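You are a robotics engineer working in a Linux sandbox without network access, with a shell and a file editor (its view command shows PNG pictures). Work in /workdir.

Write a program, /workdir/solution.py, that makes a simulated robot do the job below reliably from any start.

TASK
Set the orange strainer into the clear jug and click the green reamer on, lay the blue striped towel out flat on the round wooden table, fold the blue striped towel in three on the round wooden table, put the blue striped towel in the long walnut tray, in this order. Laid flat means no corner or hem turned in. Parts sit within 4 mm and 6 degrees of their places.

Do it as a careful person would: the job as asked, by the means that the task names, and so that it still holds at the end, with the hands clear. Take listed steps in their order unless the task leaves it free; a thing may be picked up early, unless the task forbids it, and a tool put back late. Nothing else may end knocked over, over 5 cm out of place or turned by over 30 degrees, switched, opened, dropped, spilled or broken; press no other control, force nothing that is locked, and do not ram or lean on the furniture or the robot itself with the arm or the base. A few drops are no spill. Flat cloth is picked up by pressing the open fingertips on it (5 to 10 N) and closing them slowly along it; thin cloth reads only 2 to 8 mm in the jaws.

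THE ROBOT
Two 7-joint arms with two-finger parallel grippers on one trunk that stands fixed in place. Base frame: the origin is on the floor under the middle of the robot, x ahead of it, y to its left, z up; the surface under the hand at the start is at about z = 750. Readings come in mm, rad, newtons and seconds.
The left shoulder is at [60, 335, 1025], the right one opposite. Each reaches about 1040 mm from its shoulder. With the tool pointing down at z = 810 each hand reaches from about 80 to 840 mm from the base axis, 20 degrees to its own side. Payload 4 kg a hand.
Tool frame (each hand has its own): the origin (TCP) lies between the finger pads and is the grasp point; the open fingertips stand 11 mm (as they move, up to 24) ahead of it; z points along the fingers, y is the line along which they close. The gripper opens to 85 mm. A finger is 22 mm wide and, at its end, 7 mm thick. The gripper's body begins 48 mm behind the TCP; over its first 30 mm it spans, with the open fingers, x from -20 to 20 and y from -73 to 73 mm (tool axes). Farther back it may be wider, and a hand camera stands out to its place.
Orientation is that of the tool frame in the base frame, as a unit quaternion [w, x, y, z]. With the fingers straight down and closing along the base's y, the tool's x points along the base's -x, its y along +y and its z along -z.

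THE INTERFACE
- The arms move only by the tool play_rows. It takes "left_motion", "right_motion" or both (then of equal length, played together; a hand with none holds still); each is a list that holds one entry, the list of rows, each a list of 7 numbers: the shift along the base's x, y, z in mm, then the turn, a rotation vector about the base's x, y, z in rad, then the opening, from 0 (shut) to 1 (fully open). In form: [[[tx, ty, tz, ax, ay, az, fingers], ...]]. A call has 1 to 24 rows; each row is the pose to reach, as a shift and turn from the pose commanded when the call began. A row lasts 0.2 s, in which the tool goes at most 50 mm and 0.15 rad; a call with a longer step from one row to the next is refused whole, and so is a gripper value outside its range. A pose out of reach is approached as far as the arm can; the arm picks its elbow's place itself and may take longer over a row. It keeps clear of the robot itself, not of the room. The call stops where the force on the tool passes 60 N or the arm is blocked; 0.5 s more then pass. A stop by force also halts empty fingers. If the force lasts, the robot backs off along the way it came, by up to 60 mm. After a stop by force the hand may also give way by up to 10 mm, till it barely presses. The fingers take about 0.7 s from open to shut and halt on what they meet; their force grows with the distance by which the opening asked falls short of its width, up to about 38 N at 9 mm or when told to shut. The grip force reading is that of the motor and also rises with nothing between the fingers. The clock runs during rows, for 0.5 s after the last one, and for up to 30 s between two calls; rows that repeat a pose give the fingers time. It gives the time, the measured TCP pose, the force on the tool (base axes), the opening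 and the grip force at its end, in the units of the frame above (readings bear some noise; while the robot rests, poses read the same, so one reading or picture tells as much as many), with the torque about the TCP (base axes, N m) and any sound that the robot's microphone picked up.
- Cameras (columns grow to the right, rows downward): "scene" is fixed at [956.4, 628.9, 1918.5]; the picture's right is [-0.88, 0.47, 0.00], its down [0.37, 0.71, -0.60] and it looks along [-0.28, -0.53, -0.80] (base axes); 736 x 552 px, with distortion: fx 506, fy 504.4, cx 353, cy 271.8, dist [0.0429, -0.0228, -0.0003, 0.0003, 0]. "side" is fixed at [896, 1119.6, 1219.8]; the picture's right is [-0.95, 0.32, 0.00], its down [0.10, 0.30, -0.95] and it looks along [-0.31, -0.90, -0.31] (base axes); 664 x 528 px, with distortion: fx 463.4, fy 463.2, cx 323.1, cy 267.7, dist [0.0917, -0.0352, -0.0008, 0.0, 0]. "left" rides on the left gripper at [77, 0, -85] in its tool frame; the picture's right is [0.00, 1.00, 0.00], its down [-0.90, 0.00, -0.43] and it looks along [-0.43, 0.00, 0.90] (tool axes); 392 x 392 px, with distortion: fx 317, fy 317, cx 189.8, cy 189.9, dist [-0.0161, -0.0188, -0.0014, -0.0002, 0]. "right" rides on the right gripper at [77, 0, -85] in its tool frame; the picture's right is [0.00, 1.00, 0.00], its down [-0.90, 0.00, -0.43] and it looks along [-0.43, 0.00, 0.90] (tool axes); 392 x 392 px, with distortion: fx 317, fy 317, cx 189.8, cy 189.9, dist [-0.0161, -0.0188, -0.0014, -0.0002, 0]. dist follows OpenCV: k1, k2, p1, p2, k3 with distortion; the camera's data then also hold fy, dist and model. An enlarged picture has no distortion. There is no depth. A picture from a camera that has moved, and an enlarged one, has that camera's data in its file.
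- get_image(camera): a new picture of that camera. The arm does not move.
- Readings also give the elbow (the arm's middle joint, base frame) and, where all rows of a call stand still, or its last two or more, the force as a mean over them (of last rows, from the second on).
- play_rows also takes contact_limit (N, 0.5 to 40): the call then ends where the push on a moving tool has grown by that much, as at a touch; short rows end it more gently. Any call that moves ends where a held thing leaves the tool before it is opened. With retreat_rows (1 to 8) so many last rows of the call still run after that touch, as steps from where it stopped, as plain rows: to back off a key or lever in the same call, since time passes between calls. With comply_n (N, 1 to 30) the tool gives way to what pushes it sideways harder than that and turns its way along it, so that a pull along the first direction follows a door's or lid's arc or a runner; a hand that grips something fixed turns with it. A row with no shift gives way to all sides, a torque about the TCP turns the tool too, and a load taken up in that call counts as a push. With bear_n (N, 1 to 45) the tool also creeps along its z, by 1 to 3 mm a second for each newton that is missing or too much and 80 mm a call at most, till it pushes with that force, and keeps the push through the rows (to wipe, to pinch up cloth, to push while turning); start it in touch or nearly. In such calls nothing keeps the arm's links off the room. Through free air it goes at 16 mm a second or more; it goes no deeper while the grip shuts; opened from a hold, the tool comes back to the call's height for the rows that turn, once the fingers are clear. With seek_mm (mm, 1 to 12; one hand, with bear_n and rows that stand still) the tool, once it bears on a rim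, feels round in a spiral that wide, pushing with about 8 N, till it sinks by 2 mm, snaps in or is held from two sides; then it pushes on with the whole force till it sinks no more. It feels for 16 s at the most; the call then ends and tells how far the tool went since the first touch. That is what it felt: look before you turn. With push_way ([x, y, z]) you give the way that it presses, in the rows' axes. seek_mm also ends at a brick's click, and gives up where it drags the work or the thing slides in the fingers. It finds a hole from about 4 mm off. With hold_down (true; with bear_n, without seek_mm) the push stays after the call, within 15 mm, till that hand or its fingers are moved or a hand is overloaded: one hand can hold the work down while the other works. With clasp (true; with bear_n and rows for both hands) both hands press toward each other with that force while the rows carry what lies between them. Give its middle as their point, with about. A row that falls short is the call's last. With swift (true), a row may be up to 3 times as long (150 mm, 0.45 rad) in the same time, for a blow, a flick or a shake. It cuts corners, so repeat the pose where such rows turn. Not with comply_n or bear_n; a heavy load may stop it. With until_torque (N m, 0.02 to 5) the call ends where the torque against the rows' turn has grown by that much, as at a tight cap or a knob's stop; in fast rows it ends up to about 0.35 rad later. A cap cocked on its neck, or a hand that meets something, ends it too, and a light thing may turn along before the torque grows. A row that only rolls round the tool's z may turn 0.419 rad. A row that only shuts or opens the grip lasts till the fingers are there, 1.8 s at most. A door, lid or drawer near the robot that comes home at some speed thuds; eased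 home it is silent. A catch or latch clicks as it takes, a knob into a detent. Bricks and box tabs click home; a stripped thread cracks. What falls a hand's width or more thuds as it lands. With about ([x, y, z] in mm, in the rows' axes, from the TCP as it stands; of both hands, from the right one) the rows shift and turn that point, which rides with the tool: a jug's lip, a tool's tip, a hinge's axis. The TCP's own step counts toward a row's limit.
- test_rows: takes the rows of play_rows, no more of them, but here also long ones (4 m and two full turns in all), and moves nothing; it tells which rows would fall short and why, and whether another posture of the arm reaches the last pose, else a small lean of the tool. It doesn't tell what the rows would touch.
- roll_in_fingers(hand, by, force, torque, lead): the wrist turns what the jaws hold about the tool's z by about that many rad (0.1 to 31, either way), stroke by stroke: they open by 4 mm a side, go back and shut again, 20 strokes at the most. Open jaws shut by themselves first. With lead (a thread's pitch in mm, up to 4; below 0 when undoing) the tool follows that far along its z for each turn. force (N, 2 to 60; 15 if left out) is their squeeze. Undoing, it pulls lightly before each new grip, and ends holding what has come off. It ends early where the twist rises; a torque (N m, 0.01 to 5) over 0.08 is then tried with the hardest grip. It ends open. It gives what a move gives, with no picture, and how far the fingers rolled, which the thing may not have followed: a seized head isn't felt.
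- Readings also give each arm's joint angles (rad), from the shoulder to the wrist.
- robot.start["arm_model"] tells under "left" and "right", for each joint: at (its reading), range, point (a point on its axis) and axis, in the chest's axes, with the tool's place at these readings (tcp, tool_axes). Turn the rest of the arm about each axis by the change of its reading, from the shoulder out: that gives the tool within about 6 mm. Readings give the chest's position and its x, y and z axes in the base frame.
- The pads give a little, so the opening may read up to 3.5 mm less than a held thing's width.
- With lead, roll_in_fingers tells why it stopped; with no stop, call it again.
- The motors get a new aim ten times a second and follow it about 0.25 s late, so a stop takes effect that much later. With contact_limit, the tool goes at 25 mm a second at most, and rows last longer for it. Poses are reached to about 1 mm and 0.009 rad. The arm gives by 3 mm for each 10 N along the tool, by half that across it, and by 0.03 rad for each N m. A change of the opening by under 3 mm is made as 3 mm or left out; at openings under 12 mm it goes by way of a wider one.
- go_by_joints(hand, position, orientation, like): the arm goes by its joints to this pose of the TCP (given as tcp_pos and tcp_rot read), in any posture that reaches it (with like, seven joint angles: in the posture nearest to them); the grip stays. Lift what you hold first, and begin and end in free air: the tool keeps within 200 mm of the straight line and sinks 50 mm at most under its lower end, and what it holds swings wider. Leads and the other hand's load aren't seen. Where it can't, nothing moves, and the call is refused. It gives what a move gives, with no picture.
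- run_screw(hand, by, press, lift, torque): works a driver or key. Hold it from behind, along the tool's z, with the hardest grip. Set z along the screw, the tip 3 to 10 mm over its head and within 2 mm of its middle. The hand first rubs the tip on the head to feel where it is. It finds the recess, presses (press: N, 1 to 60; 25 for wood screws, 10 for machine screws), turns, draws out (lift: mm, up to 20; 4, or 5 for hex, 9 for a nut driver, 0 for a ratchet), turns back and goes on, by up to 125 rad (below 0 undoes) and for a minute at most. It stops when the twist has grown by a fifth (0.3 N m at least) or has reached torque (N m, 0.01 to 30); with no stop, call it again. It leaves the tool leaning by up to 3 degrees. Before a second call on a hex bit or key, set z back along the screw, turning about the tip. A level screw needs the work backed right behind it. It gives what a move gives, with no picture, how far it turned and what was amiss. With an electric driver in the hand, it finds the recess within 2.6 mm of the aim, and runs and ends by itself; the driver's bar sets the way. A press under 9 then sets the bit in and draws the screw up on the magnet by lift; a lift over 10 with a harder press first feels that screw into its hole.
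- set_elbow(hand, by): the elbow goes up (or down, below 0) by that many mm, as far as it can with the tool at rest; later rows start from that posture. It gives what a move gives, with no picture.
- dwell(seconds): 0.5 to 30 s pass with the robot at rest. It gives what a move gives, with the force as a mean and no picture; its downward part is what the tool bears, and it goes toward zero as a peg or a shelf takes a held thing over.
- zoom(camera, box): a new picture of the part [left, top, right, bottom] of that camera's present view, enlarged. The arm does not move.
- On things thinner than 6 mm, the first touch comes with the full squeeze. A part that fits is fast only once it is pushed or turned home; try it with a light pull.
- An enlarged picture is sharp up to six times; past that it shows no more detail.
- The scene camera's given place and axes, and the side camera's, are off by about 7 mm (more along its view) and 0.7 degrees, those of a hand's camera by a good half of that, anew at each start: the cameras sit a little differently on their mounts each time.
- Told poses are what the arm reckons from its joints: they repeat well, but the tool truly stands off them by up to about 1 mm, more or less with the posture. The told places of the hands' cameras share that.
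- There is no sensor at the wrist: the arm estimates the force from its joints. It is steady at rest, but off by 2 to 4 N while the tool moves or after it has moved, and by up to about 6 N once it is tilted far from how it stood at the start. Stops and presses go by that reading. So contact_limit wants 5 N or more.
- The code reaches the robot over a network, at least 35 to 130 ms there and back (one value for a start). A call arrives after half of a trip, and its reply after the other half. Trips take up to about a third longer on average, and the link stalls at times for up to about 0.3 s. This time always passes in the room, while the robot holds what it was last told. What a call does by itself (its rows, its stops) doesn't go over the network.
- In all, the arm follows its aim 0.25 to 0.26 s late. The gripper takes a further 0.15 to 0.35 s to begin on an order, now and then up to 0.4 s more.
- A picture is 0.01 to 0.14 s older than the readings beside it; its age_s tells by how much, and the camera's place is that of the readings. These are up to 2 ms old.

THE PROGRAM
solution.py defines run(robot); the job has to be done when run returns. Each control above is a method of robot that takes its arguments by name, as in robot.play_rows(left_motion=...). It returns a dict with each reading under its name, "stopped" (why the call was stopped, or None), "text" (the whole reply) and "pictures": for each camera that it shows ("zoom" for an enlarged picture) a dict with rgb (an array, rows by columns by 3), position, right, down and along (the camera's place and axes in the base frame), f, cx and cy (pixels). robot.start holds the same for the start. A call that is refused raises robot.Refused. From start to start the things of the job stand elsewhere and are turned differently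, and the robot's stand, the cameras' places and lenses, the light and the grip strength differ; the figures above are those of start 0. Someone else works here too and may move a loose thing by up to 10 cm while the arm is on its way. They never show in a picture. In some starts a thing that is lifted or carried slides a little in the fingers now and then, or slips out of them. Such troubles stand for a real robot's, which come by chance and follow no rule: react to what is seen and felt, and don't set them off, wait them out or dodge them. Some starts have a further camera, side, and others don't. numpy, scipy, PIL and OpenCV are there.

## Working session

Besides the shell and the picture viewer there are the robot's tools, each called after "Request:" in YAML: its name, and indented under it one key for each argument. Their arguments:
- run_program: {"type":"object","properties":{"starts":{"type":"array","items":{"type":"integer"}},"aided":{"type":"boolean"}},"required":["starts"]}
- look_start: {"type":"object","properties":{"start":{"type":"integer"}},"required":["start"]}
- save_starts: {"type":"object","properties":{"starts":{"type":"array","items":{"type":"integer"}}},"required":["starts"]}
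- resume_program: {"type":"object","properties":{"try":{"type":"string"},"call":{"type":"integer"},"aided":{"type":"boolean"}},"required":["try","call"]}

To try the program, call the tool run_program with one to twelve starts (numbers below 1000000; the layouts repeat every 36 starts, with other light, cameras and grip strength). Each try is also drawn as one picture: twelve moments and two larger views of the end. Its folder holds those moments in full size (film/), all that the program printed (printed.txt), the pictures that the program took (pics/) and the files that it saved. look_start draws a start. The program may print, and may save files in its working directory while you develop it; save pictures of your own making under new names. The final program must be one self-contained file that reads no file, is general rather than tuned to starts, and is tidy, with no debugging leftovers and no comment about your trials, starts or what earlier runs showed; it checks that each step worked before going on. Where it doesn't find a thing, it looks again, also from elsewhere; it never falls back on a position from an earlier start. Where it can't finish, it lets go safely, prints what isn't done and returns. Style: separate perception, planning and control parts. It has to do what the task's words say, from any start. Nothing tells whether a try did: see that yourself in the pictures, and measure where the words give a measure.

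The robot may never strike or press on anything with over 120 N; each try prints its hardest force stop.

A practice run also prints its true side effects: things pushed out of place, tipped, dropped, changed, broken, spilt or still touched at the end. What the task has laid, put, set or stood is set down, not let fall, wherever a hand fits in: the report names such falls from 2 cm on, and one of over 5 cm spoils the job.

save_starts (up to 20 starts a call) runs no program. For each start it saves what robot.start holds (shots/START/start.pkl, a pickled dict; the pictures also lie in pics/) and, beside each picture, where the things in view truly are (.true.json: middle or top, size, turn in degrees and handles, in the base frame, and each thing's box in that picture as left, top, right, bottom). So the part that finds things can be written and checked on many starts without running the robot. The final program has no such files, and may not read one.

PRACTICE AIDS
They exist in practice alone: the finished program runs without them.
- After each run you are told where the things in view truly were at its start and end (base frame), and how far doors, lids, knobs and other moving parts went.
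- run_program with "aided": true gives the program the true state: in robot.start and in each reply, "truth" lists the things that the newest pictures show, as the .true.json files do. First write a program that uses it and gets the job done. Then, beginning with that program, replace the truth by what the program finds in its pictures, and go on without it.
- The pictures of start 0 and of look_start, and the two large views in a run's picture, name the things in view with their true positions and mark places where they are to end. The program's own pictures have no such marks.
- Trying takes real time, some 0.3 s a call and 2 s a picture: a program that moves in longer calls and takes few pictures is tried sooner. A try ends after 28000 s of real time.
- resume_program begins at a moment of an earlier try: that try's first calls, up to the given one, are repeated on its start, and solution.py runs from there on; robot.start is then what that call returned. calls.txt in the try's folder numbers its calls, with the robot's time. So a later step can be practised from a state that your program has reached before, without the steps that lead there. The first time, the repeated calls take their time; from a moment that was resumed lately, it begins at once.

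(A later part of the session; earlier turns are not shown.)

```bash
cd /workdir && ls -la . src dev tools && wc -l src/*.py && cat src/00_head.py src/20_camera.py
```

```text
.:
total 124
drwxr-xr-x 11 agent agent  4096 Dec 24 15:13 .
drwxr-xr-x 22 root  root   4096 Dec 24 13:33 ..
drwxr-xr-x  2 agent agent  4096 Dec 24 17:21 __pycache__
drwxr-xr-x  3 agent agent  4096 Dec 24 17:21 dev
drwxr-xr-x  2 agent agent  4096 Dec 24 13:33 pics
drwxr-xr-x 62 agent agent  4096 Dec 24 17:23 runs
drwxr-xr-x 38 agent agent  4096 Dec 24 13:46 shots
-rw-r--r--  1 agent agent 78573 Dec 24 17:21 solution.py
drwxr-xr-x  2 agent agent  4096 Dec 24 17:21 src
drwxr-xr-x  3 agent agent  4096 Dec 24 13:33 start0
drwxr-xr-x  2 agent agent  4096 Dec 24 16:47 tools
drwxr-xr-x  2 agent agent  4096 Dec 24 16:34 view

dev:
total 100
drwxr-xr-x  3 agent agent  4096 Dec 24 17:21 .
drwxr-xr-x 11 agent agent  4096 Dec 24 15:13 ..
-rw-r--r--  1 agent agent   216 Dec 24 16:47 claim.py
drwxr-xr-x  3 agent agent  4096 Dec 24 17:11 claims
-rw-r--r--  1 agent agent  1141 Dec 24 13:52 e1.py
-rw-r--r--  1 agent agent   578 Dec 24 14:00 e2.py
-rw-r--r--  1 agent agent   713 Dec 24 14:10 e3.py
-rw-r--r--  1 agent agent  1369 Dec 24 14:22 e4.py
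-rw-r--r--  1 agent agent  1223 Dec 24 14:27 e5.py
-rw-r--r--  1 agent agent  1231 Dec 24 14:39 e6.py
-rw-r--r--  1 agent agent  1329 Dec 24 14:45 e7.py
-rw-r--r--  1 agent agent  1749 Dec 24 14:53 e8.py
-rw-r--r--  1 agent agent  6054 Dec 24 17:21 hooks.py
-rw-r--r--  1 agent agent 10631 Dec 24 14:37 lib0.py
-rw-r--r--  1 agent agent   206 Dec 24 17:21 p1.py
-rw-r--r--  1 agent agent   444 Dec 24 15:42 r1.py
-rw-r--r--  1 agent agent   689 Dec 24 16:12 r2.py
-rw-r--r--  1 agent agent  1302 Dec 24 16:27 r3.py
-rw-r--r--  1 agent agent  1448 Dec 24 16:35 r4.py
-rw-r--r--  1 agent agent   686 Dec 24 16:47 r5.py
-rw-r--r--  1 agent agent  1124 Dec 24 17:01 r6.py
-rw-r--r--  1 agent agent   732 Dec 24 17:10 r7.py

src:
total 96
drwxr-xr-x  2 agent agent  4096 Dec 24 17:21 .
drwxr-xr-x 11 agent agent  4096 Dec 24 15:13 ..
-rw-r--r--  1 agent agent  3251 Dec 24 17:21 00_head.py
-rw-r--r--  1 agent agent  4569 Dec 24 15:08 20_camera.py
-rw-r--r--  1 agent agent  8397 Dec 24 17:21 21_things.py
-rw-r--r--  1 agent agent  6756 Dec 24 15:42 22_towel.py
-rw-r--r--  1 agent agent 14016 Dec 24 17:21 30_planning.py
-rw-r--r--  1 agent agent  6067 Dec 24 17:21 40_control.py
-rw-r--r--  1 agent agent  3780 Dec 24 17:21 50_base.py
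-rw-r--r--  1 agent agent 10999 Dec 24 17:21 52_press.py
-rw-r--r--  1 agent agent 14262 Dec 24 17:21 54_towel.py

tools:
total 44
drwxr-xr-x  2 agent agent 4096 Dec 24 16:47 .
drwxr-xr-x 11 agent agent 4096 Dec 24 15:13 ..
-rwxr-xr-x  1 agent agent  303 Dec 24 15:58 brief.sh
-rwxr-xr-x  1 agent agent  250 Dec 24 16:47 build.sh
-rw-r--r--  1 agent agent 1859 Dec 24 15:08 dbg.py
-rw-r--r--  1 agent agent 2259 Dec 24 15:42 fake.py
-rwxr-xr-x  1 agent agent  223 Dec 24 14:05 last.sh
-rw-r--r--  1 agent agent  773 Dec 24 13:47 mont.py
-rw-r--r--  1 agent agent 1005 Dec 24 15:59 pinches.py
-rw-r--r--  1 agent agent 1319 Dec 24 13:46 summ.py
-rw-r--r--  1 agent agent  539 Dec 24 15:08 t1.py
  107 src/00_head.py
  109 src/20_camera.py
  187 src/21_things.py
  144 src/22_towel.py
  274 src/30_planning.py
  120 src/40_control.py
   81 src/50_base.py
  223 src/52_press.py
  260 src/54_towel.py
 1505 total
"""Assemble the citrus press, then flatten the striped towel, fold it in three and put it in the tray.

The file has four parts: perception (pictures to places and shapes), planning (places to hand
poses and paths), control (paths to robot calls) and the task steps, which join them.
Lengths are in mm and angles in degrees, in the robot's base frame.
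"""
from contextlib import suppress
from dataclasses import dataclass, replace

import cv2
import numpy as np
from scipy.ndimage import gaussian_filter1d, map_coordinates
from scipy.optimize import least_squares
from scipy.signal import fftconvolve
from scipy.spatial.distance import cdist
from scipy.spatial.transform import Rotation

HANDS = ("left", "right")
OTHER = {"left": "right", "right": "left"}
SIDE = {"left": 1, "right": -1}
UP = np.array([0.0, 0.0, 1.0])

# Sizes of the things.
TABLE_Z, TABLE_RADIUS = 750.0, 505.0
TOWEL_LENGTH, TOWEL_WIDTH = 450.0, 300.0
WALNUT_TRAY = dict(size=(370.0, 220.0), height=25.0, wall=5.0)
PRESS_TRAY = dict(size=(180.0, 180.0), height=12.0, wall=4.0)

# Sizes of a hand, in its tool frame.
FULL_OPENING = 85.0
FINGERTIP = 24.0
WRIST = 309.6
CAMERA_PLACE = np.array([77.0, 0.0, -85.0])
CAMERA_AXIS = np.array([-0.43, 0.0, 0.903])


class StepFailed(Exception):
    """A step did not go as planned; it may be tried anew after a fresh look."""


class Slipped(StepFailed):
    """What a hand held has left it."""


def vec(*values):
    return np.array(values, float)


def norm(v):
    return np.linalg.norm(v, axis=-1)


def unit(v):
    return np.asarray(v, float) / max(norm(v), 1e-9)


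def direction(angle):
    return np.stack([np.cos(np.radians(angle)), np.sin(np.radians(angle))], axis=-1)


def angle_of(v):
    return np.degrees(np.arctan2(v[..., 1], v[..., 0]))


def left_of(v):
    return np.stack([-v[..., 1], v[..., 0]], axis=-1)


def wrap(angle, period=360.0):
    return (angle + period / 2) % period - period / 2


def at_height(place, z):
    return vec(place[0], place[1], z)


@dataclass
class Block:
    """An upright prism with rounded corners. With a wall it is a tray, whose floor is as thick as that wall."""
    centre: np.ndarray
    size: tuple
    angle: float
    top: float
    rounding: float = 15.0
    wall: float = 0.0

    @staticmethod
    def cylinder(centre, radius, top):
        return Block(np.asarray(centre[:2], float), (2 * radius, 2 * radius), 0.0, top, radius)

    def local(self, points):
        axis, offset = direction(self.angle), points[..., :2] - self.centre
        return np.stack([offset @ axis, offset @ left_of(axis)], axis=-1)

    def gap_in_plan(self, points):
        """Distance of points from the footprint, below zero inside it."""
        excess = np.abs(self.local(points)) - (np.array(self.size) / 2 - self.rounding)
        return norm(np.maximum(excess, 0)) + np.minimum(excess.max(axis=-1), 0) - self.rounding

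    def gap(self, points):
        """Distance of points from the prism or, of a tray, from its wall."""
        aside, above = self.gap_in_plan(points), points[..., 2] - self.top
        if self.wall:
            aside = np.maximum(aside, -aside - self.wall)
        return np.hypot(np.maximum(aside, 0), np.maximum(above, 0)) + np.minimum(np.maximum(aside, above), 0)


# ======================================================================================
# Perception
# ======================================================================================

@dataclass
class View:
    """A picture of a hand camera with that camera's place and lens."""
    rgb: np.ndarray
    position: np.ndarray
    axes: np.ndarray
    focal: np.ndarray
    middle: np.ndarray
    distortion: np.ndarray
    opening: float

    @staticmethod
    def from_picture(picture, opening):
        axes = np.array([picture["right"], picture["down"], picture["along"]], float)
        return View(np.asarray(picture["rgb"]), np.array(picture["position"], float), axes,
                    vec(picture["f"], picture.get("fy", picture["f"])), vec(picture["cx"], picture["cy"]),
                    np.array(picture.get("dist", np.zeros(5)), float), opening)

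    def remounted(self, error):
        """The same view with the camera shifted (mm) and turned (degrees) in its own axes."""
        turn = Rotation.from_rotvec(np.radians(error[3:])).as_matrix()
        return replace(self, position=self.position + error[:3] @ self.axes, axes=turn.T @ self.axes)

    def to_pixels(self, local):
        depth = np.maximum(local[..., 2], 1.0)
        x, y = np.clip(local[..., 0] / depth, -1.2, 1.2), np.clip(local[..., 1] / depth, -1.2, 1.2)
        k1, k2, p1, p2, k3 = self.distortion
        r2 = x * x + y * y
        gain = 1 + r2 * (k1 + r2 * (k2 + r2 * k3))
        bent = np.stack([x * gain + 2 * p1 * x * y + p2 * (r2 + 2 * x * x),
                         y * gain + p1 * (r2 + 2 * y * y) + 2 * p2 * x * y], axis=-1)
        return bent * self.focal + self.middle

    def project(self, points):
        return self.to_pixels((points - self.position) @ self.axes.T)

    def free_pixels(self):
        """Mask of the pixels that the hand's own fingers leave free."""
        free = np.full(self.rgb.shape[:2], 255, np.uint8)
        right = vec(0, 1, 0)
        axes = np.array([right, np.cross(CAMERA_AXIS, right), CAMERA_AXIS])
        half, tip = self.opening / 2, fingertip_reach(self.opening)
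        sections = ((tip + 3, 14, -3, 10), (tip - 38, 14, -3, 16), (-48, 22, -3, 34))
        for side in (-1, 1):
            points = np.array([(x, side * (half + y), z) for z, width, inner, outer in sections
                               for x in (-width, width) for y in (inner, outer)])
            pixels = self.to_pixels((points - CAMERA_PLACE) @ axes.T)
            cv2.fillConvexPoly(free, cv2.convexHull(pixels.astype(np.int32)), 0)
        return free


def fingertip_reach(opening):
    """How far the fingertips stand ahead of the TCP at an opening."""
    return np.interp(opening, [0, 20, 40, 60, 75, 85], [24.3, 23.8, 22.0, 18.6, 14.7, 11.0])


@dataclass
class Grid:
    """A square raster on a level plane; its rows run along x and its columns along y."""
    centre: np.ndarray
    half: float
    cell: float
    z: float

    def place(self, index):
        return np.asarray(index, float) * self.cell + self.centre[:2] - self.half

    def index(self, place):
        return (np.asarray(place)[..., :2] - self.centre[:2] + self.half) / self.cell

    def places(self):
        count = int(2 * self.half / self.cell) + 1
        return self.place(np.moveaxis(np.indices((count, count)), 0, -1))

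    def sample(self, raster, places):
        return map_coordinates(raster, np.moveaxis(self.index(places), -1, 0), order=1, mode="nearest")

    def draw(self, view):
        """The view as seen from straight above, and the mask of the cells that it shows."""
        places = self.places()
        pixels = view.project(np.dstack([places, np.full(places.shape[:2], self.z)])).astype(np.float32)
        image = cv2.remap(view.rgb, pixels, None, cv2.INTER_CUBIC, borderMode=cv2.BORDER_REPLICATE)
        shown = cv2.remap(view.free_pixels(), pixels, None, cv2.INTER_LINEAR) == 255
        return image.astype(np.float32), shown


def blur(raster, sigma):
    return cv2.GaussianBlur(raster.astype(np.float32), (0, 0), sigma)


def distance_to(mask):
    return cv2.distanceTransform((~mask).astype(np.uint8), cv2.DIST_L2, 5)


def largest_patch(mask):
    count, labels, stats, _ = cv2.connectedComponentsWithStats(mask.astype(np.uint8))
    return labels == 1 + np.argmax(stats[1:, cv2.CC_STAT_AREA]) if count > 1 else mask


def gradient(channel):
    """Complex gradient of a raster: the real part along x, the imaginary part along y."""
    along_x, along_y = np.gradient(channel, axis=(0, 1))
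    return along_x + 1j * along_y
```

```bash
cd /workdir && cat src/21_things.py
```

```text
# ---------------------------------------------------------------- the rigid things

def log_colours(image):
    return np.moveaxis(np.log(image.clip(0) + 20), -1, 0)


def greenness(image):
    red, green, blue = np.moveaxis(image.clip(0), -1, 0)
    return (green - np.maximum(red, blue)) / (green + 20)


def redness(image):
    red, _, blue = np.moveaxis(image.clip(0), -1, 0)
    return (red - blue) / (red + blue + 20)


def edge_field(channels, shown, sigma, faint):
    """Edges as complex numbers: their angle is twice the normal's, their size is a half at the slope `faint`."""
    field = np.mean([gradient(blur(channel, sigma)) ** 2 for channel in channels], axis=0)
    slope = np.sqrt(np.abs(field)) + 1e-9
    return field / (slope * (slope + faint)) * (distance_to(~shown) > 2 * sigma)


def match_outline(field, cell, points, normals):
    """For each cell, how well an outline round it lies on edges (1 at best)."""
    reach = int(np.abs(points).max() / cell) + 2
    cells, template = reach - points / cell, np.zeros((2 * reach + 1,) * 2, complex)
    weights = np.exp(-2j * np.radians(normals)) / len(points)
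    for corner in ((0, 0), (0, 1), (1, 0), (1, 1)):
        nearby = np.floor(cells).astype(int) + corner
        np.add.at(template, tuple(nearby.T), weights * np.prod(1 - np.abs(cells - nearby), axis=1))
    return fftconvolve(field, template, mode="same").real


def peak(grid, scores):
    """Place and value of the highest score."""
    index = np.unravel_index(np.argmax(scores), scores.shape)
    around = np.array(index) + np.mgrid[-1:1.01:0.1, -1:1.01:0.1].reshape(2, -1).T
    return grid.place(around[np.argmax(map_coordinates(scores, around.T, mode="nearest"))]), scores[index]


def circle(radius):
    normals = np.arange(0, 360, min(2.0, 60 / radius))
    return radius * direction(normals), normals


def rectangle_sides(size, angle):
    points, normals = [], []
    for quarter in range(4):
        normal, depth, width = angle + 90 * quarter, size[quarter % 2] / 2, size[1 - quarter % 2] / 2
        along = np.arange(15 - width, width - 15, 1.5)[:, None]
        points.append(depth * direction(normal) + along * direction(normal + 90))
        normals.append(np.full(len(along), normal))
    return np.vstack(points), np.concatenate(normals)


def merged_edges(grid, views):
    """The mean edge field of several views."""
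    drawn = [grid.draw(view) for view in views]
    total = sum(edge_field(log_colours(image), shown, 1.0, 0.015 * grid.cell) for image, shown in drawn)
    return total / np.maximum(sum(shown for _, shown in drawn), 1)


def find_table(views, around):
    """The middle of the round table, of whose edge the views must show a good part."""
    grid = Grid(around, 1000.0, 4.0, TABLE_Z)
    place, score = peak(grid, match_outline(merged_edges(grid, views), grid.cell, *circle(TABLE_RADIUS)))
    if score < 0.15:
        raise StepFailed("the table is not in view")
    return place


def find_tray(views, around, reach, size, height, wall):
    """A tray of known size within `reach` of a place."""
    grid = Grid(around, reach + size[0] / 2, 3.0, TABLE_Z + height)
    field, rim = merged_edges(grid, views), np.array(size) - wall
    period = 90 if size[0] == size[1] else 180

    def best_of(angles):
        found = [(*peak(grid, match_outline(field, grid.cell, *rectangle_sides(rim, a))), a) for a in angles]
        return max(found, key=lambda one: one[1])

    rough = best_of(np.arange(0, period, 4.0))[2]
    place, score, angle = best_of(rough + np.arange(-3, 3.1, 0.75))
    if score < 0.25:
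        raise StepFailed("a tray is not in view")
    return Block(place, size, wrap(angle, period), grid.z, wall=wall)


@dataclass(frozen=True)
class Part:
    """An upright round part of the press: its radius at heights over its foot, the last at its top."""
    name: str
    profile: tuple

    @property
    def radius(self):
        return max(radius for radius, _ in self.profile)

    @property
    def height(self):
        return self.profile[-1][1]

    def silhouette(self, foot, eye, z):
        """Its outline, about its axis, as an eye sees it on the level plane at height z."""
        normals = np.arange(0, 360, 3.0)
        radii, heights = np.array(self.profile).T
        scale = (eye[2] - z) / (eye[2] - foot[2] - heights)
        middles = (scale[:, None] - 1) * (foot[:2] - eye[:2])
        rings = middles[:, None] + (scale * radii)[:, None, None] * direction(normals)
        outermost = np.sum(rings * direction(normals), axis=-1).argmax(axis=0)
        return rings[outermost, np.arange(len(normals))], normals


JUG = Part("jug", ((30.0, 0.0), (30.0, 60.0)))
STRAINER = Part("strainer", ((27.0, 0.0), (31.5, 11.0), (31.5, 26.0)))
REAMER = Part("reamer", ((15.5, 0.0), (16.8, 12.0), (16.0, 24.0), (12.5, 34.0), (7.0, 41.0), (2.0, 44.0)))
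JUG_INNER_RADIUS, JUG_BOTTOM = 27.5, 3.0
SINK = {STRAINER: 10.0, REAMER: 14.0}  # how far a part's foot goes below the top of what it sits on


def find_strainer(view, around, reach):
    """Where an orange strainer stands whose foot is at the height of `around`, and how well it matches."""
    for cell, half in ((1.0, reach), (0.5, 8.0)):
        grid = Grid(around, half + 50, cell, around[2] + STRAINER.height)
        image, shown = grid.draw(view)
        tone = redness(image)
        field = edge_field([tone], shown, 0.8 / cell, 0.06 * cell)
        scores = match_outline(field, cell, *STRAINER.silhouette(around, view.position, grid.z))
        inside = match_outline(tone * shown, cell, circle(STRAINER.radius - 4)[0], np.zeros(1))
        place, score = peak(grid, scores * np.clip((inside - 0.3) / 0.15, 0, 1))
        around = at_height(place, around[2])
    return around, score


def find_reamer(view, around, reach):
    """Where a green reamer stands whose foot is at the height of `around`, and how well it matches."""
    for cell, half in ((1.0, reach), (0.5, 8.0)):
        grid = Grid(around, half + 50, cell, around[2] + 15)
        image, shown = grid.draw(view)
        green = np.clip(blur(greenness(image), 0.5 / cell) / 0.15 - 0.3, 0, 1) * shown
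        points, _ = REAMER.silhouette(around, view.position, grid.z)
        reach_in_cells = int(np.abs(points).max() / cell) + 12
        body = np.zeros((2 * reach_in_cells + 1,) * 2, np.uint8)
        cv2.fillConvexPoly(body, np.round(16 * (reach_in_cells - points[:, ::-1] / cell)).astype(np.int32), 1, shift=4)
        template = blur(body, 2.0 / cell)
        place, score = peak(grid, fftconvolve(green, template / template.sum(), mode="same"))
        around = at_height(place, around[2])
    return around, score


def find_jug(view, around, reach):
    """Where a clear jug stands whose foot is at the height of `around`, and how well it matches."""
    for cell, half in ((1.0, reach), (0.5, 8.0)):
        scores = 0
        for height, radii in ((JUG.height, (JUG.radius, JUG_INNER_RADIUS)), (JUG_BOTTOM, (JUG_INNER_RADIUS,))):
            grid = Grid(around, half + 50, cell, around[2] + height)
            image, shown = grid.draw(view)
            coloured = (blur(redness(image), 1 / cell) > 0.5) | (blur(greenness(image), 1 / cell) > 0.15)
            clear = shown & (distance_to(coloured) * cell > 2)
            field = edge_field([log_colours(image).mean(axis=0)], clear, 0.7 / cell, 0.012 * cell)
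            scores = scores + sum(match_outline(field, cell, *circle(radius)) for radius in radii) / 3
        place, score = peak(grid, scores)
        around = at_height(place, around[2])
    return around, score


def fit_mount(sightings):
    """The camera's error of mounting (see View.remounted) that makes all sightings of each thing agree.

    `sightings` holds for each thing a list of views, each with the point at which it shows the thing.
    """
    def misfits(error):
        rows = [error / vec(4, 4, 4, 0.4, 0.4, 0.4) * 0.3]
        for seen in sightings:
            places = []
            for view, point in seen:
                moved = view.remounted(error)
                ray = view.axes @ (point - view.position) @ moved.axes
                places.append((moved.position + ray * (point[2] - moved.position[2]) / ray[2])[:2])
            rows.append((places - np.mean(places, axis=0)).ravel())
        return np.concatenate(rows)

    fit = least_squares(misfits, np.zeros(6))
    return fit.x, np.abs(fit.fun[6:]).max()
```

```bash
cd /workdir && cat src/30_planning.py src/40_control.py
```

```text
# ======================================================================================
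# Planning
# ======================================================================================
# A pose is [x, y, z, yaw, lean x, lean y, opening]: the place of the shut fingertips, the heading
# of the camera's side of the upright hand, and the way and angle by which the fingers lean.

PLACE, HEIGHT, YAW, LEAN, OPENING = slice(0, 3), 2, 3, slice(4, 6), 6
UPPER_ARM, FOREARM = 421.0, 314.4
LONGEST_REACH, SHORTEST_REACH, MOST_WRIST_BEND, MOST_WRIST_ROLL = 722.0, 280.0, 108.0, 135.0
OUT_OF_BOUNDS = 1000.0
LEANS = np.array([(x, y) for x in range(-40, 85, 5) for y in range(-80, 85, 5) if np.hypot(x, y) <= 80], float)


def make_pose(place, yaw, lean=(0.0, 0.0), opening=FULL_OPENING):
    return np.array([*place, yaw, *lean, opening], float)


def altered(pose, shift=(0.0, 0.0, 0.0), **fields):
    """A copy of a pose, shifted and with the named fields (place, height, yaw, opening) set."""
    pose = pose.copy()
    for name, value in fields.items():
        pose[dict(place=PLACE, height=HEIGHT, yaw=YAW, opening=OPENING)[name]] = value
    pose[:len(shift)] += shift
    return pose


def tool_axes(poses):
    """Rotation matrices of poses; their columns are the tool's x, y and z."""
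    yaw, zero = poses[..., YAW], np.zeros(poses.shape[:-1])
    lean = Rotation.from_rotvec(np.radians(np.stack([poses[..., 5], -poses[..., 4], zero], axis=-1)))
    turn = Rotation.from_rotvec(np.radians(np.stack([zero, zero, yaw], axis=-1)))
    return (lean * turn).as_matrix() * vec(1, -1, -1)


def tool_centre(poses):
    return poses[..., PLACE] - FINGERTIP * tool_axes(poses)[..., 2]


def pose_from_reading(position, quaternion, opening, near_yaw):
    axes = Rotation.from_quat(np.roll(quaternion, -1)).as_matrix()
    lean = unit(axes[:2, 2]) * np.degrees(np.arccos(np.clip(-axes[2, 2], -1, 1)))
    pose = make_pose(position + FINGERTIP * axes[:, 2], 0.0, lean, opening)
    side = tool_axes(pose).T @ axes[:, 0]
    return altered(pose, yaw=near_yaw + wrap(-angle_of(side) - near_yaw))


def lowest_fingertip(pose):
    """Height of the lowest point of the fingertips."""
    x, y, z = tool_axes(pose)[2]
    opening = pose[OPENING]
    return pose[HEIGHT] + (fingertip_reach(opening) - FINGERTIP) * z - 11 * abs(x) - (opening / 2 + 5) * abs(y)


def fingertips_at(pose, z):
    """The pose raised or lowered so that its lowest fingertip is at a height."""
    return altered(pose, (0, 0, z - lowest_fingertip(pose)))


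def hand_spheres(opening):
    """Spheres (x, y, z, radius, in the tool frame) that fill the hand and wrist, fingertips first."""
    half, tip = opening / 2, fingertip_reach(opening)
    fingers = [(x, side * (half + y), z, radius)
               for y, z, width, radius in ((4, tip - 6, 6, 6), (5, tip - 19, 5, 7), (7, tip - 34, 4, 10),
                                           (15, tip - 50, 5, 14))
               for x in (-width, width) for side in (-1, 1)]
    palm = [(0, y * (36 + 0.2 * opening), z, 21) for y in (-1, -0.5, 0, 0.5, 1) for z in (-58, -80)]
    wrist = [(0, 0, -115, 41)] + [(0, 0, z, 47) for z in range(-150, -320, -32)]
    camera = [(80, y, -95, 24) for y in (-12, 12)] + [(50, 0, -115, 22)]
    return np.array(fingers + palm + wrist + camera, float)


def arm_joints(shoulder, poses):
    """Places of the raised elbow and of the wrist for poses."""
    wrist = poses[:, PLACE] - (FINGERTIP + WRIST) * tool_axes(poses)[..., 2] - shoulder
    span = norm(wrist)[:, None]
    outward = wrist / span
    upward = UP - outward * outward[:, 2:]
    upward /= np.maximum(norm(upward), 1e-6)[:, None]
    run = (span ** 2 + UPPER_ARM ** 2 - FOREARM ** 2) / (2 * span)
    return shoulder + outward * run + upward * np.sqrt(np.maximum(UPPER_ARM ** 2 - run ** 2, 0)), shoulder + wrist


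def penalty(margin, wanted):
    return (np.maximum(wanted - margin, 0) / wanted) ** 2 * 4 + OUT_OF_BOUNDS * (margin < 0)


class Planner:
    """Chooses hand poses and paths that the arms can reach and that keep clear of the things."""

    def __init__(self, shoulders):
        self.shoulders = shoulders
        self.obstacles = {}

    def surface(self, place):
        """Height of the table, or of the tray's floor, at a place."""
        return TABLE_Z + sum(block.wall for block in self.obstacles.values() if block.gap_in_plan(place) < 0)

    def bearing(self, hand, place):
        return float(angle_of(place[:2] - self.shoulders[hand][:2]))

    def reach_margin(self, hand, poses):
        elbow, wrist = arm_joints(self.shoulders[hand], poses)
        forearm, arm = (wrist - elbow) / FOREARM, wrist - self.shoulders[hand]
        bend = np.degrees(np.arccos(np.clip(np.sum(forearm * tool_axes(poses)[..., 2], axis=1), -1, 1)))
        roll = np.abs(poses[:, YAW] - angle_of(arm))
        return np.min([LONGEST_REACH - norm(arm), norm(arm) - SHORTEST_REACH, 4 * (MOST_WRIST_BEND - bend),
                       4 * (MOST_WRIST_ROLL - roll), arm[:, 0] - 60, norm(arm[:, :2]) - 120], axis=0)

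    def reaches(self, hand, place):
        poses = np.tile(make_pose(place, self.bearing(hand, place), opening=0), (len(LEANS), 1))
        poses[:, LEAN] = LEANS
        return self.reach_margin(hand, poses).max() > 15

    def clearances(self, poses):
        """For the table and for each thing, the gaps between it and the hand in poses of one opening."""
        spheres = hand_spheres(poses[0, OPENING])
        centres = tool_centre(poses)[:, None] + np.einsum("nij,mj->nmi", tool_axes(poses), spheres[:, :3])
        gaps = [centres[:, 12:, 2] - TABLE_Z - spheres[12:, 3]]
        gaps += [block.gap(centres) - spheres[:, 3] for block in self.obstacles.values()]
        return np.array([gap.min(axis=1) for gap in gaps])

    def arm_spheres(self, hand, poses):
        """Centres, for each pose, and radii of spheres that roughly fill a whole arm."""
        elbow, wrist = arm_joints(self.shoulders[hand], poses)
        hand_parts = np.array([(0, 0, 0, 30), (0, -35, -65, 38), (0, 35, -65, 38), (75, 0, -95, 32), (0, 0, -130, 46),
                               (0, 0, -190, 48), (0, 0, -250, 48)], float)
        centres = [tool_centre(poses)[:, None] + np.einsum("nij,mj->nmi", tool_axes(poses), hand_parts[:, :3])]
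        for start, end in ((wrist, elbow), (elbow, self.shoulders[hand])):
            centres.append(start[:, None] + np.linspace(0, 0.8, 5)[:, None] * (end - start)[:, None])
        return np.concatenate(centres, axis=1), np.concatenate([hand_parts[:, 3], np.full(10, 55.0)])

    def arm_gap(self, hand, poses, other_pose):
        centres, radii = self.arm_spheres(hand, poses)
        others = self.arm_spheres(OTHER[hand], other_pose[None])[0][0]
        apart = cdist(centres.reshape(-1, 3), others).reshape(len(poses), len(radii), len(radii))
        return (apart - radii - radii[:, None]).min(axis=(1, 2))

    def costs(self, hand, poses, other_pose=None):
        """Cost of poses of one opening: small if they are upright, well in reach and well clear."""
        costs = ((norm(poses[:, LEAN]) / 45) ** 2 + penalty(self.reach_margin(hand, poses), 15)
                 + penalty(self.clearances(poses), 20).sum(axis=0))
        return costs if other_pose is None else costs + penalty(self.arm_gap(hand, poses, other_pose) - 10, 50)

    def best(self, hand, choices, other_pose=None):
        """The cheapest of the choices (poses and their own costs), and its cost."""
        poses, own_costs = choices
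        costs = self.costs(hand, poses, other_pose) + own_costs
        if costs.min() >= OUT_OF_BOUNDS:
            raise StepFailed(f"the {hand} hand finds no way to {np.round(poses[0, PLACE])}")
        return poses[np.argmin(costs)], costs.min()

    def best_pair(self, choices):
        """Poses for both hands that keep clear of each other."""
        pairs = []
        for first in HANDS:
            pose, cost = self.best(first, choices[first])
            with suppress(StepFailed):
                second, more = self.best(OTHER[first], choices[OTHER[first]], pose)
                pairs.append((cost + more, {first: pose, OTHER[first]: second}))
        if not pairs:
            raise StepFailed("the arms would be in each other's way")
        return min(pairs, key=lambda pair: pair[0])[1]

    def level_poses(self, hand, place, opening, most_tilt):
        """Poses at a place with both fingertips at one height: every heading, tilted forward or back."""
        bearing = self.bearing(hand, place)
        return np.array([make_pose(place, yaw, direction(yaw) * tilt, opening)
                         for yaw in bearing + np.arange(-130, 131, 5)
                         for tilt in np.arange(-30, most_tilt + 1, 2)])

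    def presses(self, hand, place, opening, heading_cost):
        """Choices of pose with the open fingertips on the table at a place."""
        poses = self.level_poses(hand, at_height(place, self.surface(place)), opening, 58)
        poses[:, PLACE] += (FINGERTIP - fingertip_reach(opening)) * tool_axes(poses)[..., 2]
        poses[:, HEIGHT] += 11 * np.sin(np.radians(norm(poses[:, LEAN])))
        return poses, heading_cost(poses[:, YAW])

    def looks(self, target, distance, heading, slant, opening):
        """Choices of pose whose camera looks at a target, best with that heading and slant from the vertical.

        A hand that is not open may hold something, and looks past it with the upper half of its picture.
        """
        camera_tilt = np.degrees(np.arcsin(-CAMERA_AXIS[0])) - 14 * (opening < FULL_OPENING)
        sight = vec(-np.sin(np.radians(camera_tilt)), 0, np.cos(np.radians(camera_tilt)))
        turns, slants = (grid.ravel() for grid in np.meshgrid(np.arange(-60, 61, 10), np.arange(-20, 46, 2)))
        poses = np.array([make_pose(target, heading + turn, direction(heading + turn) * (camera_tilt + tilt), opening)
                          for turn, tilt in zip(turns, slants)])
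        poses[:, PLACE] -= tool_axes(poses) @ (distance * sight + CAMERA_PLACE - FINGERTIP * UP)
        return poses, (turns / 12) ** 2 + ((slants - slant) / 4) ** 2

    def lean_along(self, hand, path, keep_end, other_path):
        """The path with its leans chosen anew; the first pose keeps its own, and so may the last."""
        change = np.sum((LEANS[:, None] - LEANS[None]) ** 2, axis=-1) / 60
        total, origins = np.sum((LEANS - path[0, LEAN]) ** 2, axis=-1) * 10, []
        for pose, other_pose in zip(path[1:], other_path[1:]):
            poses = np.tile(pose, (len(LEANS), 1))
            poses[:, LEAN] = LEANS
            ways = total[None] + change
            origins.append(ways.argmin(axis=1))
            total = ways.min(axis=1) + self.costs(hand, poses, other_pose)
        if keep_end:
            total = total + np.sum((LEANS - path[-1, LEAN]) ** 2, axis=-1) * 10
        chosen = [int(total.argmin())]
        for origin in origins[::-1]:
            chosen.append(origin[chosen[-1]])
        leaned = path.copy()
        leaned[1:, LEAN] = gaussian_filter1d(LEANS[chosen[::-1]], 0.7, axis=0, mode="nearest")[1:]
        if keep_end:
            leaned[-1] = path[-1]
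        return leaned

    def paths(self, starts, waypoints, step, keep_end):
        """Paths of equal length for the hands, straight from waypoint to waypoint."""
        straight = subdivide({hand: np.array([starts[hand], *way]) for hand, way in waypoints.items()}, step, 6.0)
        paths = {}
        for hand in sorted(straight):
            other = OTHER[hand]
            other_path = paths.get(other, [None if other in straight else starts[other]] * len(straight[hand]))
            paths[hand] = self.lean_along(hand, straight[hand], keep_end, other_path)
        return paths


def subdivide(paths, step, turn):
    """Paths of equal length, with poses put between so that no step is over `step` mm and `turn` degrees."""
    counts = 1
    for path in paths.values():
        change = np.diff(path, axis=0)
        angle = np.hypot(np.abs(change[:, YAW]) + 0.3 * norm(change[:, LEAN]), norm(change[:, LEAN]))
        counts = np.maximum(counts, np.ceil(np.maximum(norm(change[:, PLACE]) / step, angle / turn) - 1e-6))
    marks = np.concatenate([[0], np.cumsum(counts)])
    return {hand: np.stack([np.interp(np.arange(marks[-1] + 1), marks, column) for column in path.T], axis=-1)
            for hand, path in paths.items()}


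def near_axis(angle, tolerance):
    """Cost of headings by how far they are from an axis, either way along it."""
    return lambda yaw: (wrap(yaw - angle, 180) / tolerance) ** 2


@dataclass
class Lane:
    """The free strip of table for the flat towel, from the middle of its near hem outward."""
    origin: np.ndarray
    angle: float

    @property
    def axis(self):
        return direction(self.angle)

    def at(self, along, left=0.0, height=0.0):
        return at_height(self.origin + along * self.axis + left * left_of(self.axis), TABLE_Z + height)

    def local(self, place):
        return vec(self.axis, left_of(self.axis)) @ (place[:2] - self.origin)


def choose_lane(table_centre, obstacles):
    """The lane that is nearest to the robot and clear of the table's edge and of all things."""
    along, left = np.meshgrid(np.linspace(0, TOWEL_LENGTH, 16), np.linspace(-0.5, 0.5, 11) * TOWEL_WIDTH)
    best, best_cost = None, np.inf
    for angle in np.arange(-20, 21, 2):
        axis = direction(angle)
        towel = along.reshape(-1, 1) * axis + left.reshape(-1, 1) * left_of(axis)
        origins = table_centre + np.mgrid[-470:-330:5, -200:201:5].reshape(2, -1).T
        places = origins[:, None] + towel
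        edge = TABLE_RADIUS - norm(places - table_centre).max(axis=1)
        cost = origins[:, 0] / 20 + (angle / 8) ** 2 + penalty(edge - 25, 20)
        for block in obstacles:
            cost += penalty(block.gap_in_plan(places).min(axis=1), 40)
        if cost.min() < best_cost:
            best, best_cost = Lane(origins[cost.argmin()], float(angle)), cost.min()
    return best


# ======================================================================================
# Control
# ======================================================================================

FAST, CARRY, SLOW = 45.0, 32.0, 12.0  # mm in a row
ROW_TURN, ROWS_IN_CALL = 8.0, 24
GIVE = 0.33  # mm by which an arm yields to a newton
CLOTH_READING = 0.5


class Arms:
    """Moves the hands, keeps their commanded poses and reads their senses."""

    def __init__(self, robot):
        self.robot, self.reading = robot, robot.start
        self.mount_error = {hand: np.zeros(6) for hand in HANDS}
        self.heard_snap = False
        self.shoulders, self.pose = {}, {}
        chest, chest_axes = np.array(robot.start["chest position"]), np.array(robot.start["chest axes"])
        for hand in HANDS:
            model = robot.start["arm_model"][hand]
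            self.shoulders[hand] = chest + np.array(model["point"][1]) @ chest_axes
            bearing = angle_of(np.array(self.reading[hand + "_tcp_pos"]) - self.shoulders[hand])
            roll = np.degrees(self.reading[hand + "_joint angles"][6]) * np.sign(model["axis"][6][2])
            self.pose[hand] = self.measured(hand, min(self.width(hand), FULL_OPENING), bearing + roll)

    def measured(self, hand, opening, near_yaw):
        return pose_from_reading(np.array(self.reading[hand + "_tcp_pos"]), self.reading[hand + "_tcp_rot"],
                                 opening, near_yaw)

    def width(self, hand):
        return self.reading[hand + "_gripper_width"]

    def force(self, hand):
        return np.array(self.reading[hand + "_contact_force"])

    def view(self, hand):
        picture = self.robot.get_image(camera=hand)["pictures"][hand]
        return View.from_picture(picture, self.width(hand)).remounted(self.mount_error[hand])

    def _rows(self, hand, poses):
        start = self.pose[hand]
        turns = Rotation.from_matrix(tool_axes(poses) @ tool_axes(start).T).as_rotvec()
        fingers = np.clip(poses[:, OPENING:] / FULL_OPENING, 0, 1)
        return [np.hstack([tool_centre(poses) - tool_centre(start), turns, fingers]).tolist()]

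    def _call(self, paths, options):
        """Plays up to one call's rows; tells whether they ended at a touch."""
        motions = {hand + "_motion": self._rows(hand, poses) for hand, poses in paths.items()}
        try:
            self.reading = self.robot.play_rows(**motions, **options)
        except self.robot.Refused as refusal:
            raise StepFailed(f"a move was refused: {refusal}") from refusal
        self.heard_snap |= "snap" in self.reading["text"]
        stopped, fell_short, miss = self.reading["stopped"], "out of reach" in self.reading["text"], 0.0
        for hand, poses in paths.items():
            goal = poses[-1]
            actual = self.measured(hand, goal[OPENING], goal[YAW])
            miss = max(miss, norm(actual[:OPENING] - goal[:OPENING]))
            self.pose[hand] = actual if stopped or fell_short else goal.copy()
        if stopped and "left the tool" in stopped:
            raise Slipped("what was held has slipped")
        if stopped and "contact_limit" in options:
            return True
        if stopped or miss > (6 if fell_short else 16):
            raise StepFailed(stopped or "an arm fell short of its path")
        return False

    def follow(self, paths, step=FAST, rest=0, **options):
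        """Follows paths that begin at the present poses; tells whether a touch ended them."""
        paths = {hand: np.vstack([path[1:]] + [path[-1:]] * rest)
                 for hand, path in subdivide(paths, step, ROW_TURN).items()}
        count = len(next(iter(paths.values())))
        for rows in np.array_split(np.arange(count), -(-count // ROWS_IN_CALL)):
            if self._call({hand: path[rows] for hand, path in paths.items()}, options):
                return True
        return False

    def move(self, goals, step=FAST, **options):
        """Goes straight to a pose, or through a list of poses, with each of the given hands."""
        return self.follow({hand: np.vstack([self.pose[hand], goal]) for hand, goal in goals.items()},
                           step, **options)

    def shift(self, hands, shift, step=FAST, **options):
        return self.move({hand: altered(self.pose[hand], shift) for hand in hands}, step, **options)

    def set_opening(self, hands, opening):
        self.move({hand: altered(self.pose[hand], opening=opening) for hand in hands})

    def press_down(self, goals, newtons):
        """Lowers the hands to goals on a surface and trims their heights till each presses that hard."""
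        free = {hand: self.force(hand)[2] for hand in goals}
        self.move({hand: altered(goal, (0, 0, -GIVE * newtons)) for hand, goal in goals.items()},
                  step=4, contact_limit=newtons + 4)
        for _ in range(3):
            missing = {hand: newtons - (self.force(hand)[2] - free[hand]) for hand in goals}
            trims = {hand: altered(self.pose[hand], (0, 0, -GIVE * lack))
                     for hand, lack in missing.items() if not -5 < lack < 2.5}
            if not trims:
                return
            self.move(trims)

    def lower_to_touch(self, hand, goal, newtons):
        """Lowers a hand toward a goal till it bears on something; returns the height at which it would just touch."""
        free = self.force(hand)[2]
        for _ in range(4):
            if not self.move({hand: goal}, step=2, contact_limit=newtons) or self.force(hand)[2] - free > newtons / 2:
                break
        return self.measured(hand, 0, 0)[HEIGHT]

    def raise_elbow(self, hand):
        """Brings an elbow that has drifted aside back over its arm, where the planner counts on it."""
        sag = arm_joints(self.shoulders[hand], self.pose[hand][None])[0][0, 2] - self.reading[hand + "_elbow"][2]
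        if sag > 30:
            self.reading = self.robot.set_elbow(hand=hand, by=float(sag))

    def holds(self, hand):
        return self.pose[hand][OPENING] == 0 and self.width(hand) > CLOTH_READING
```

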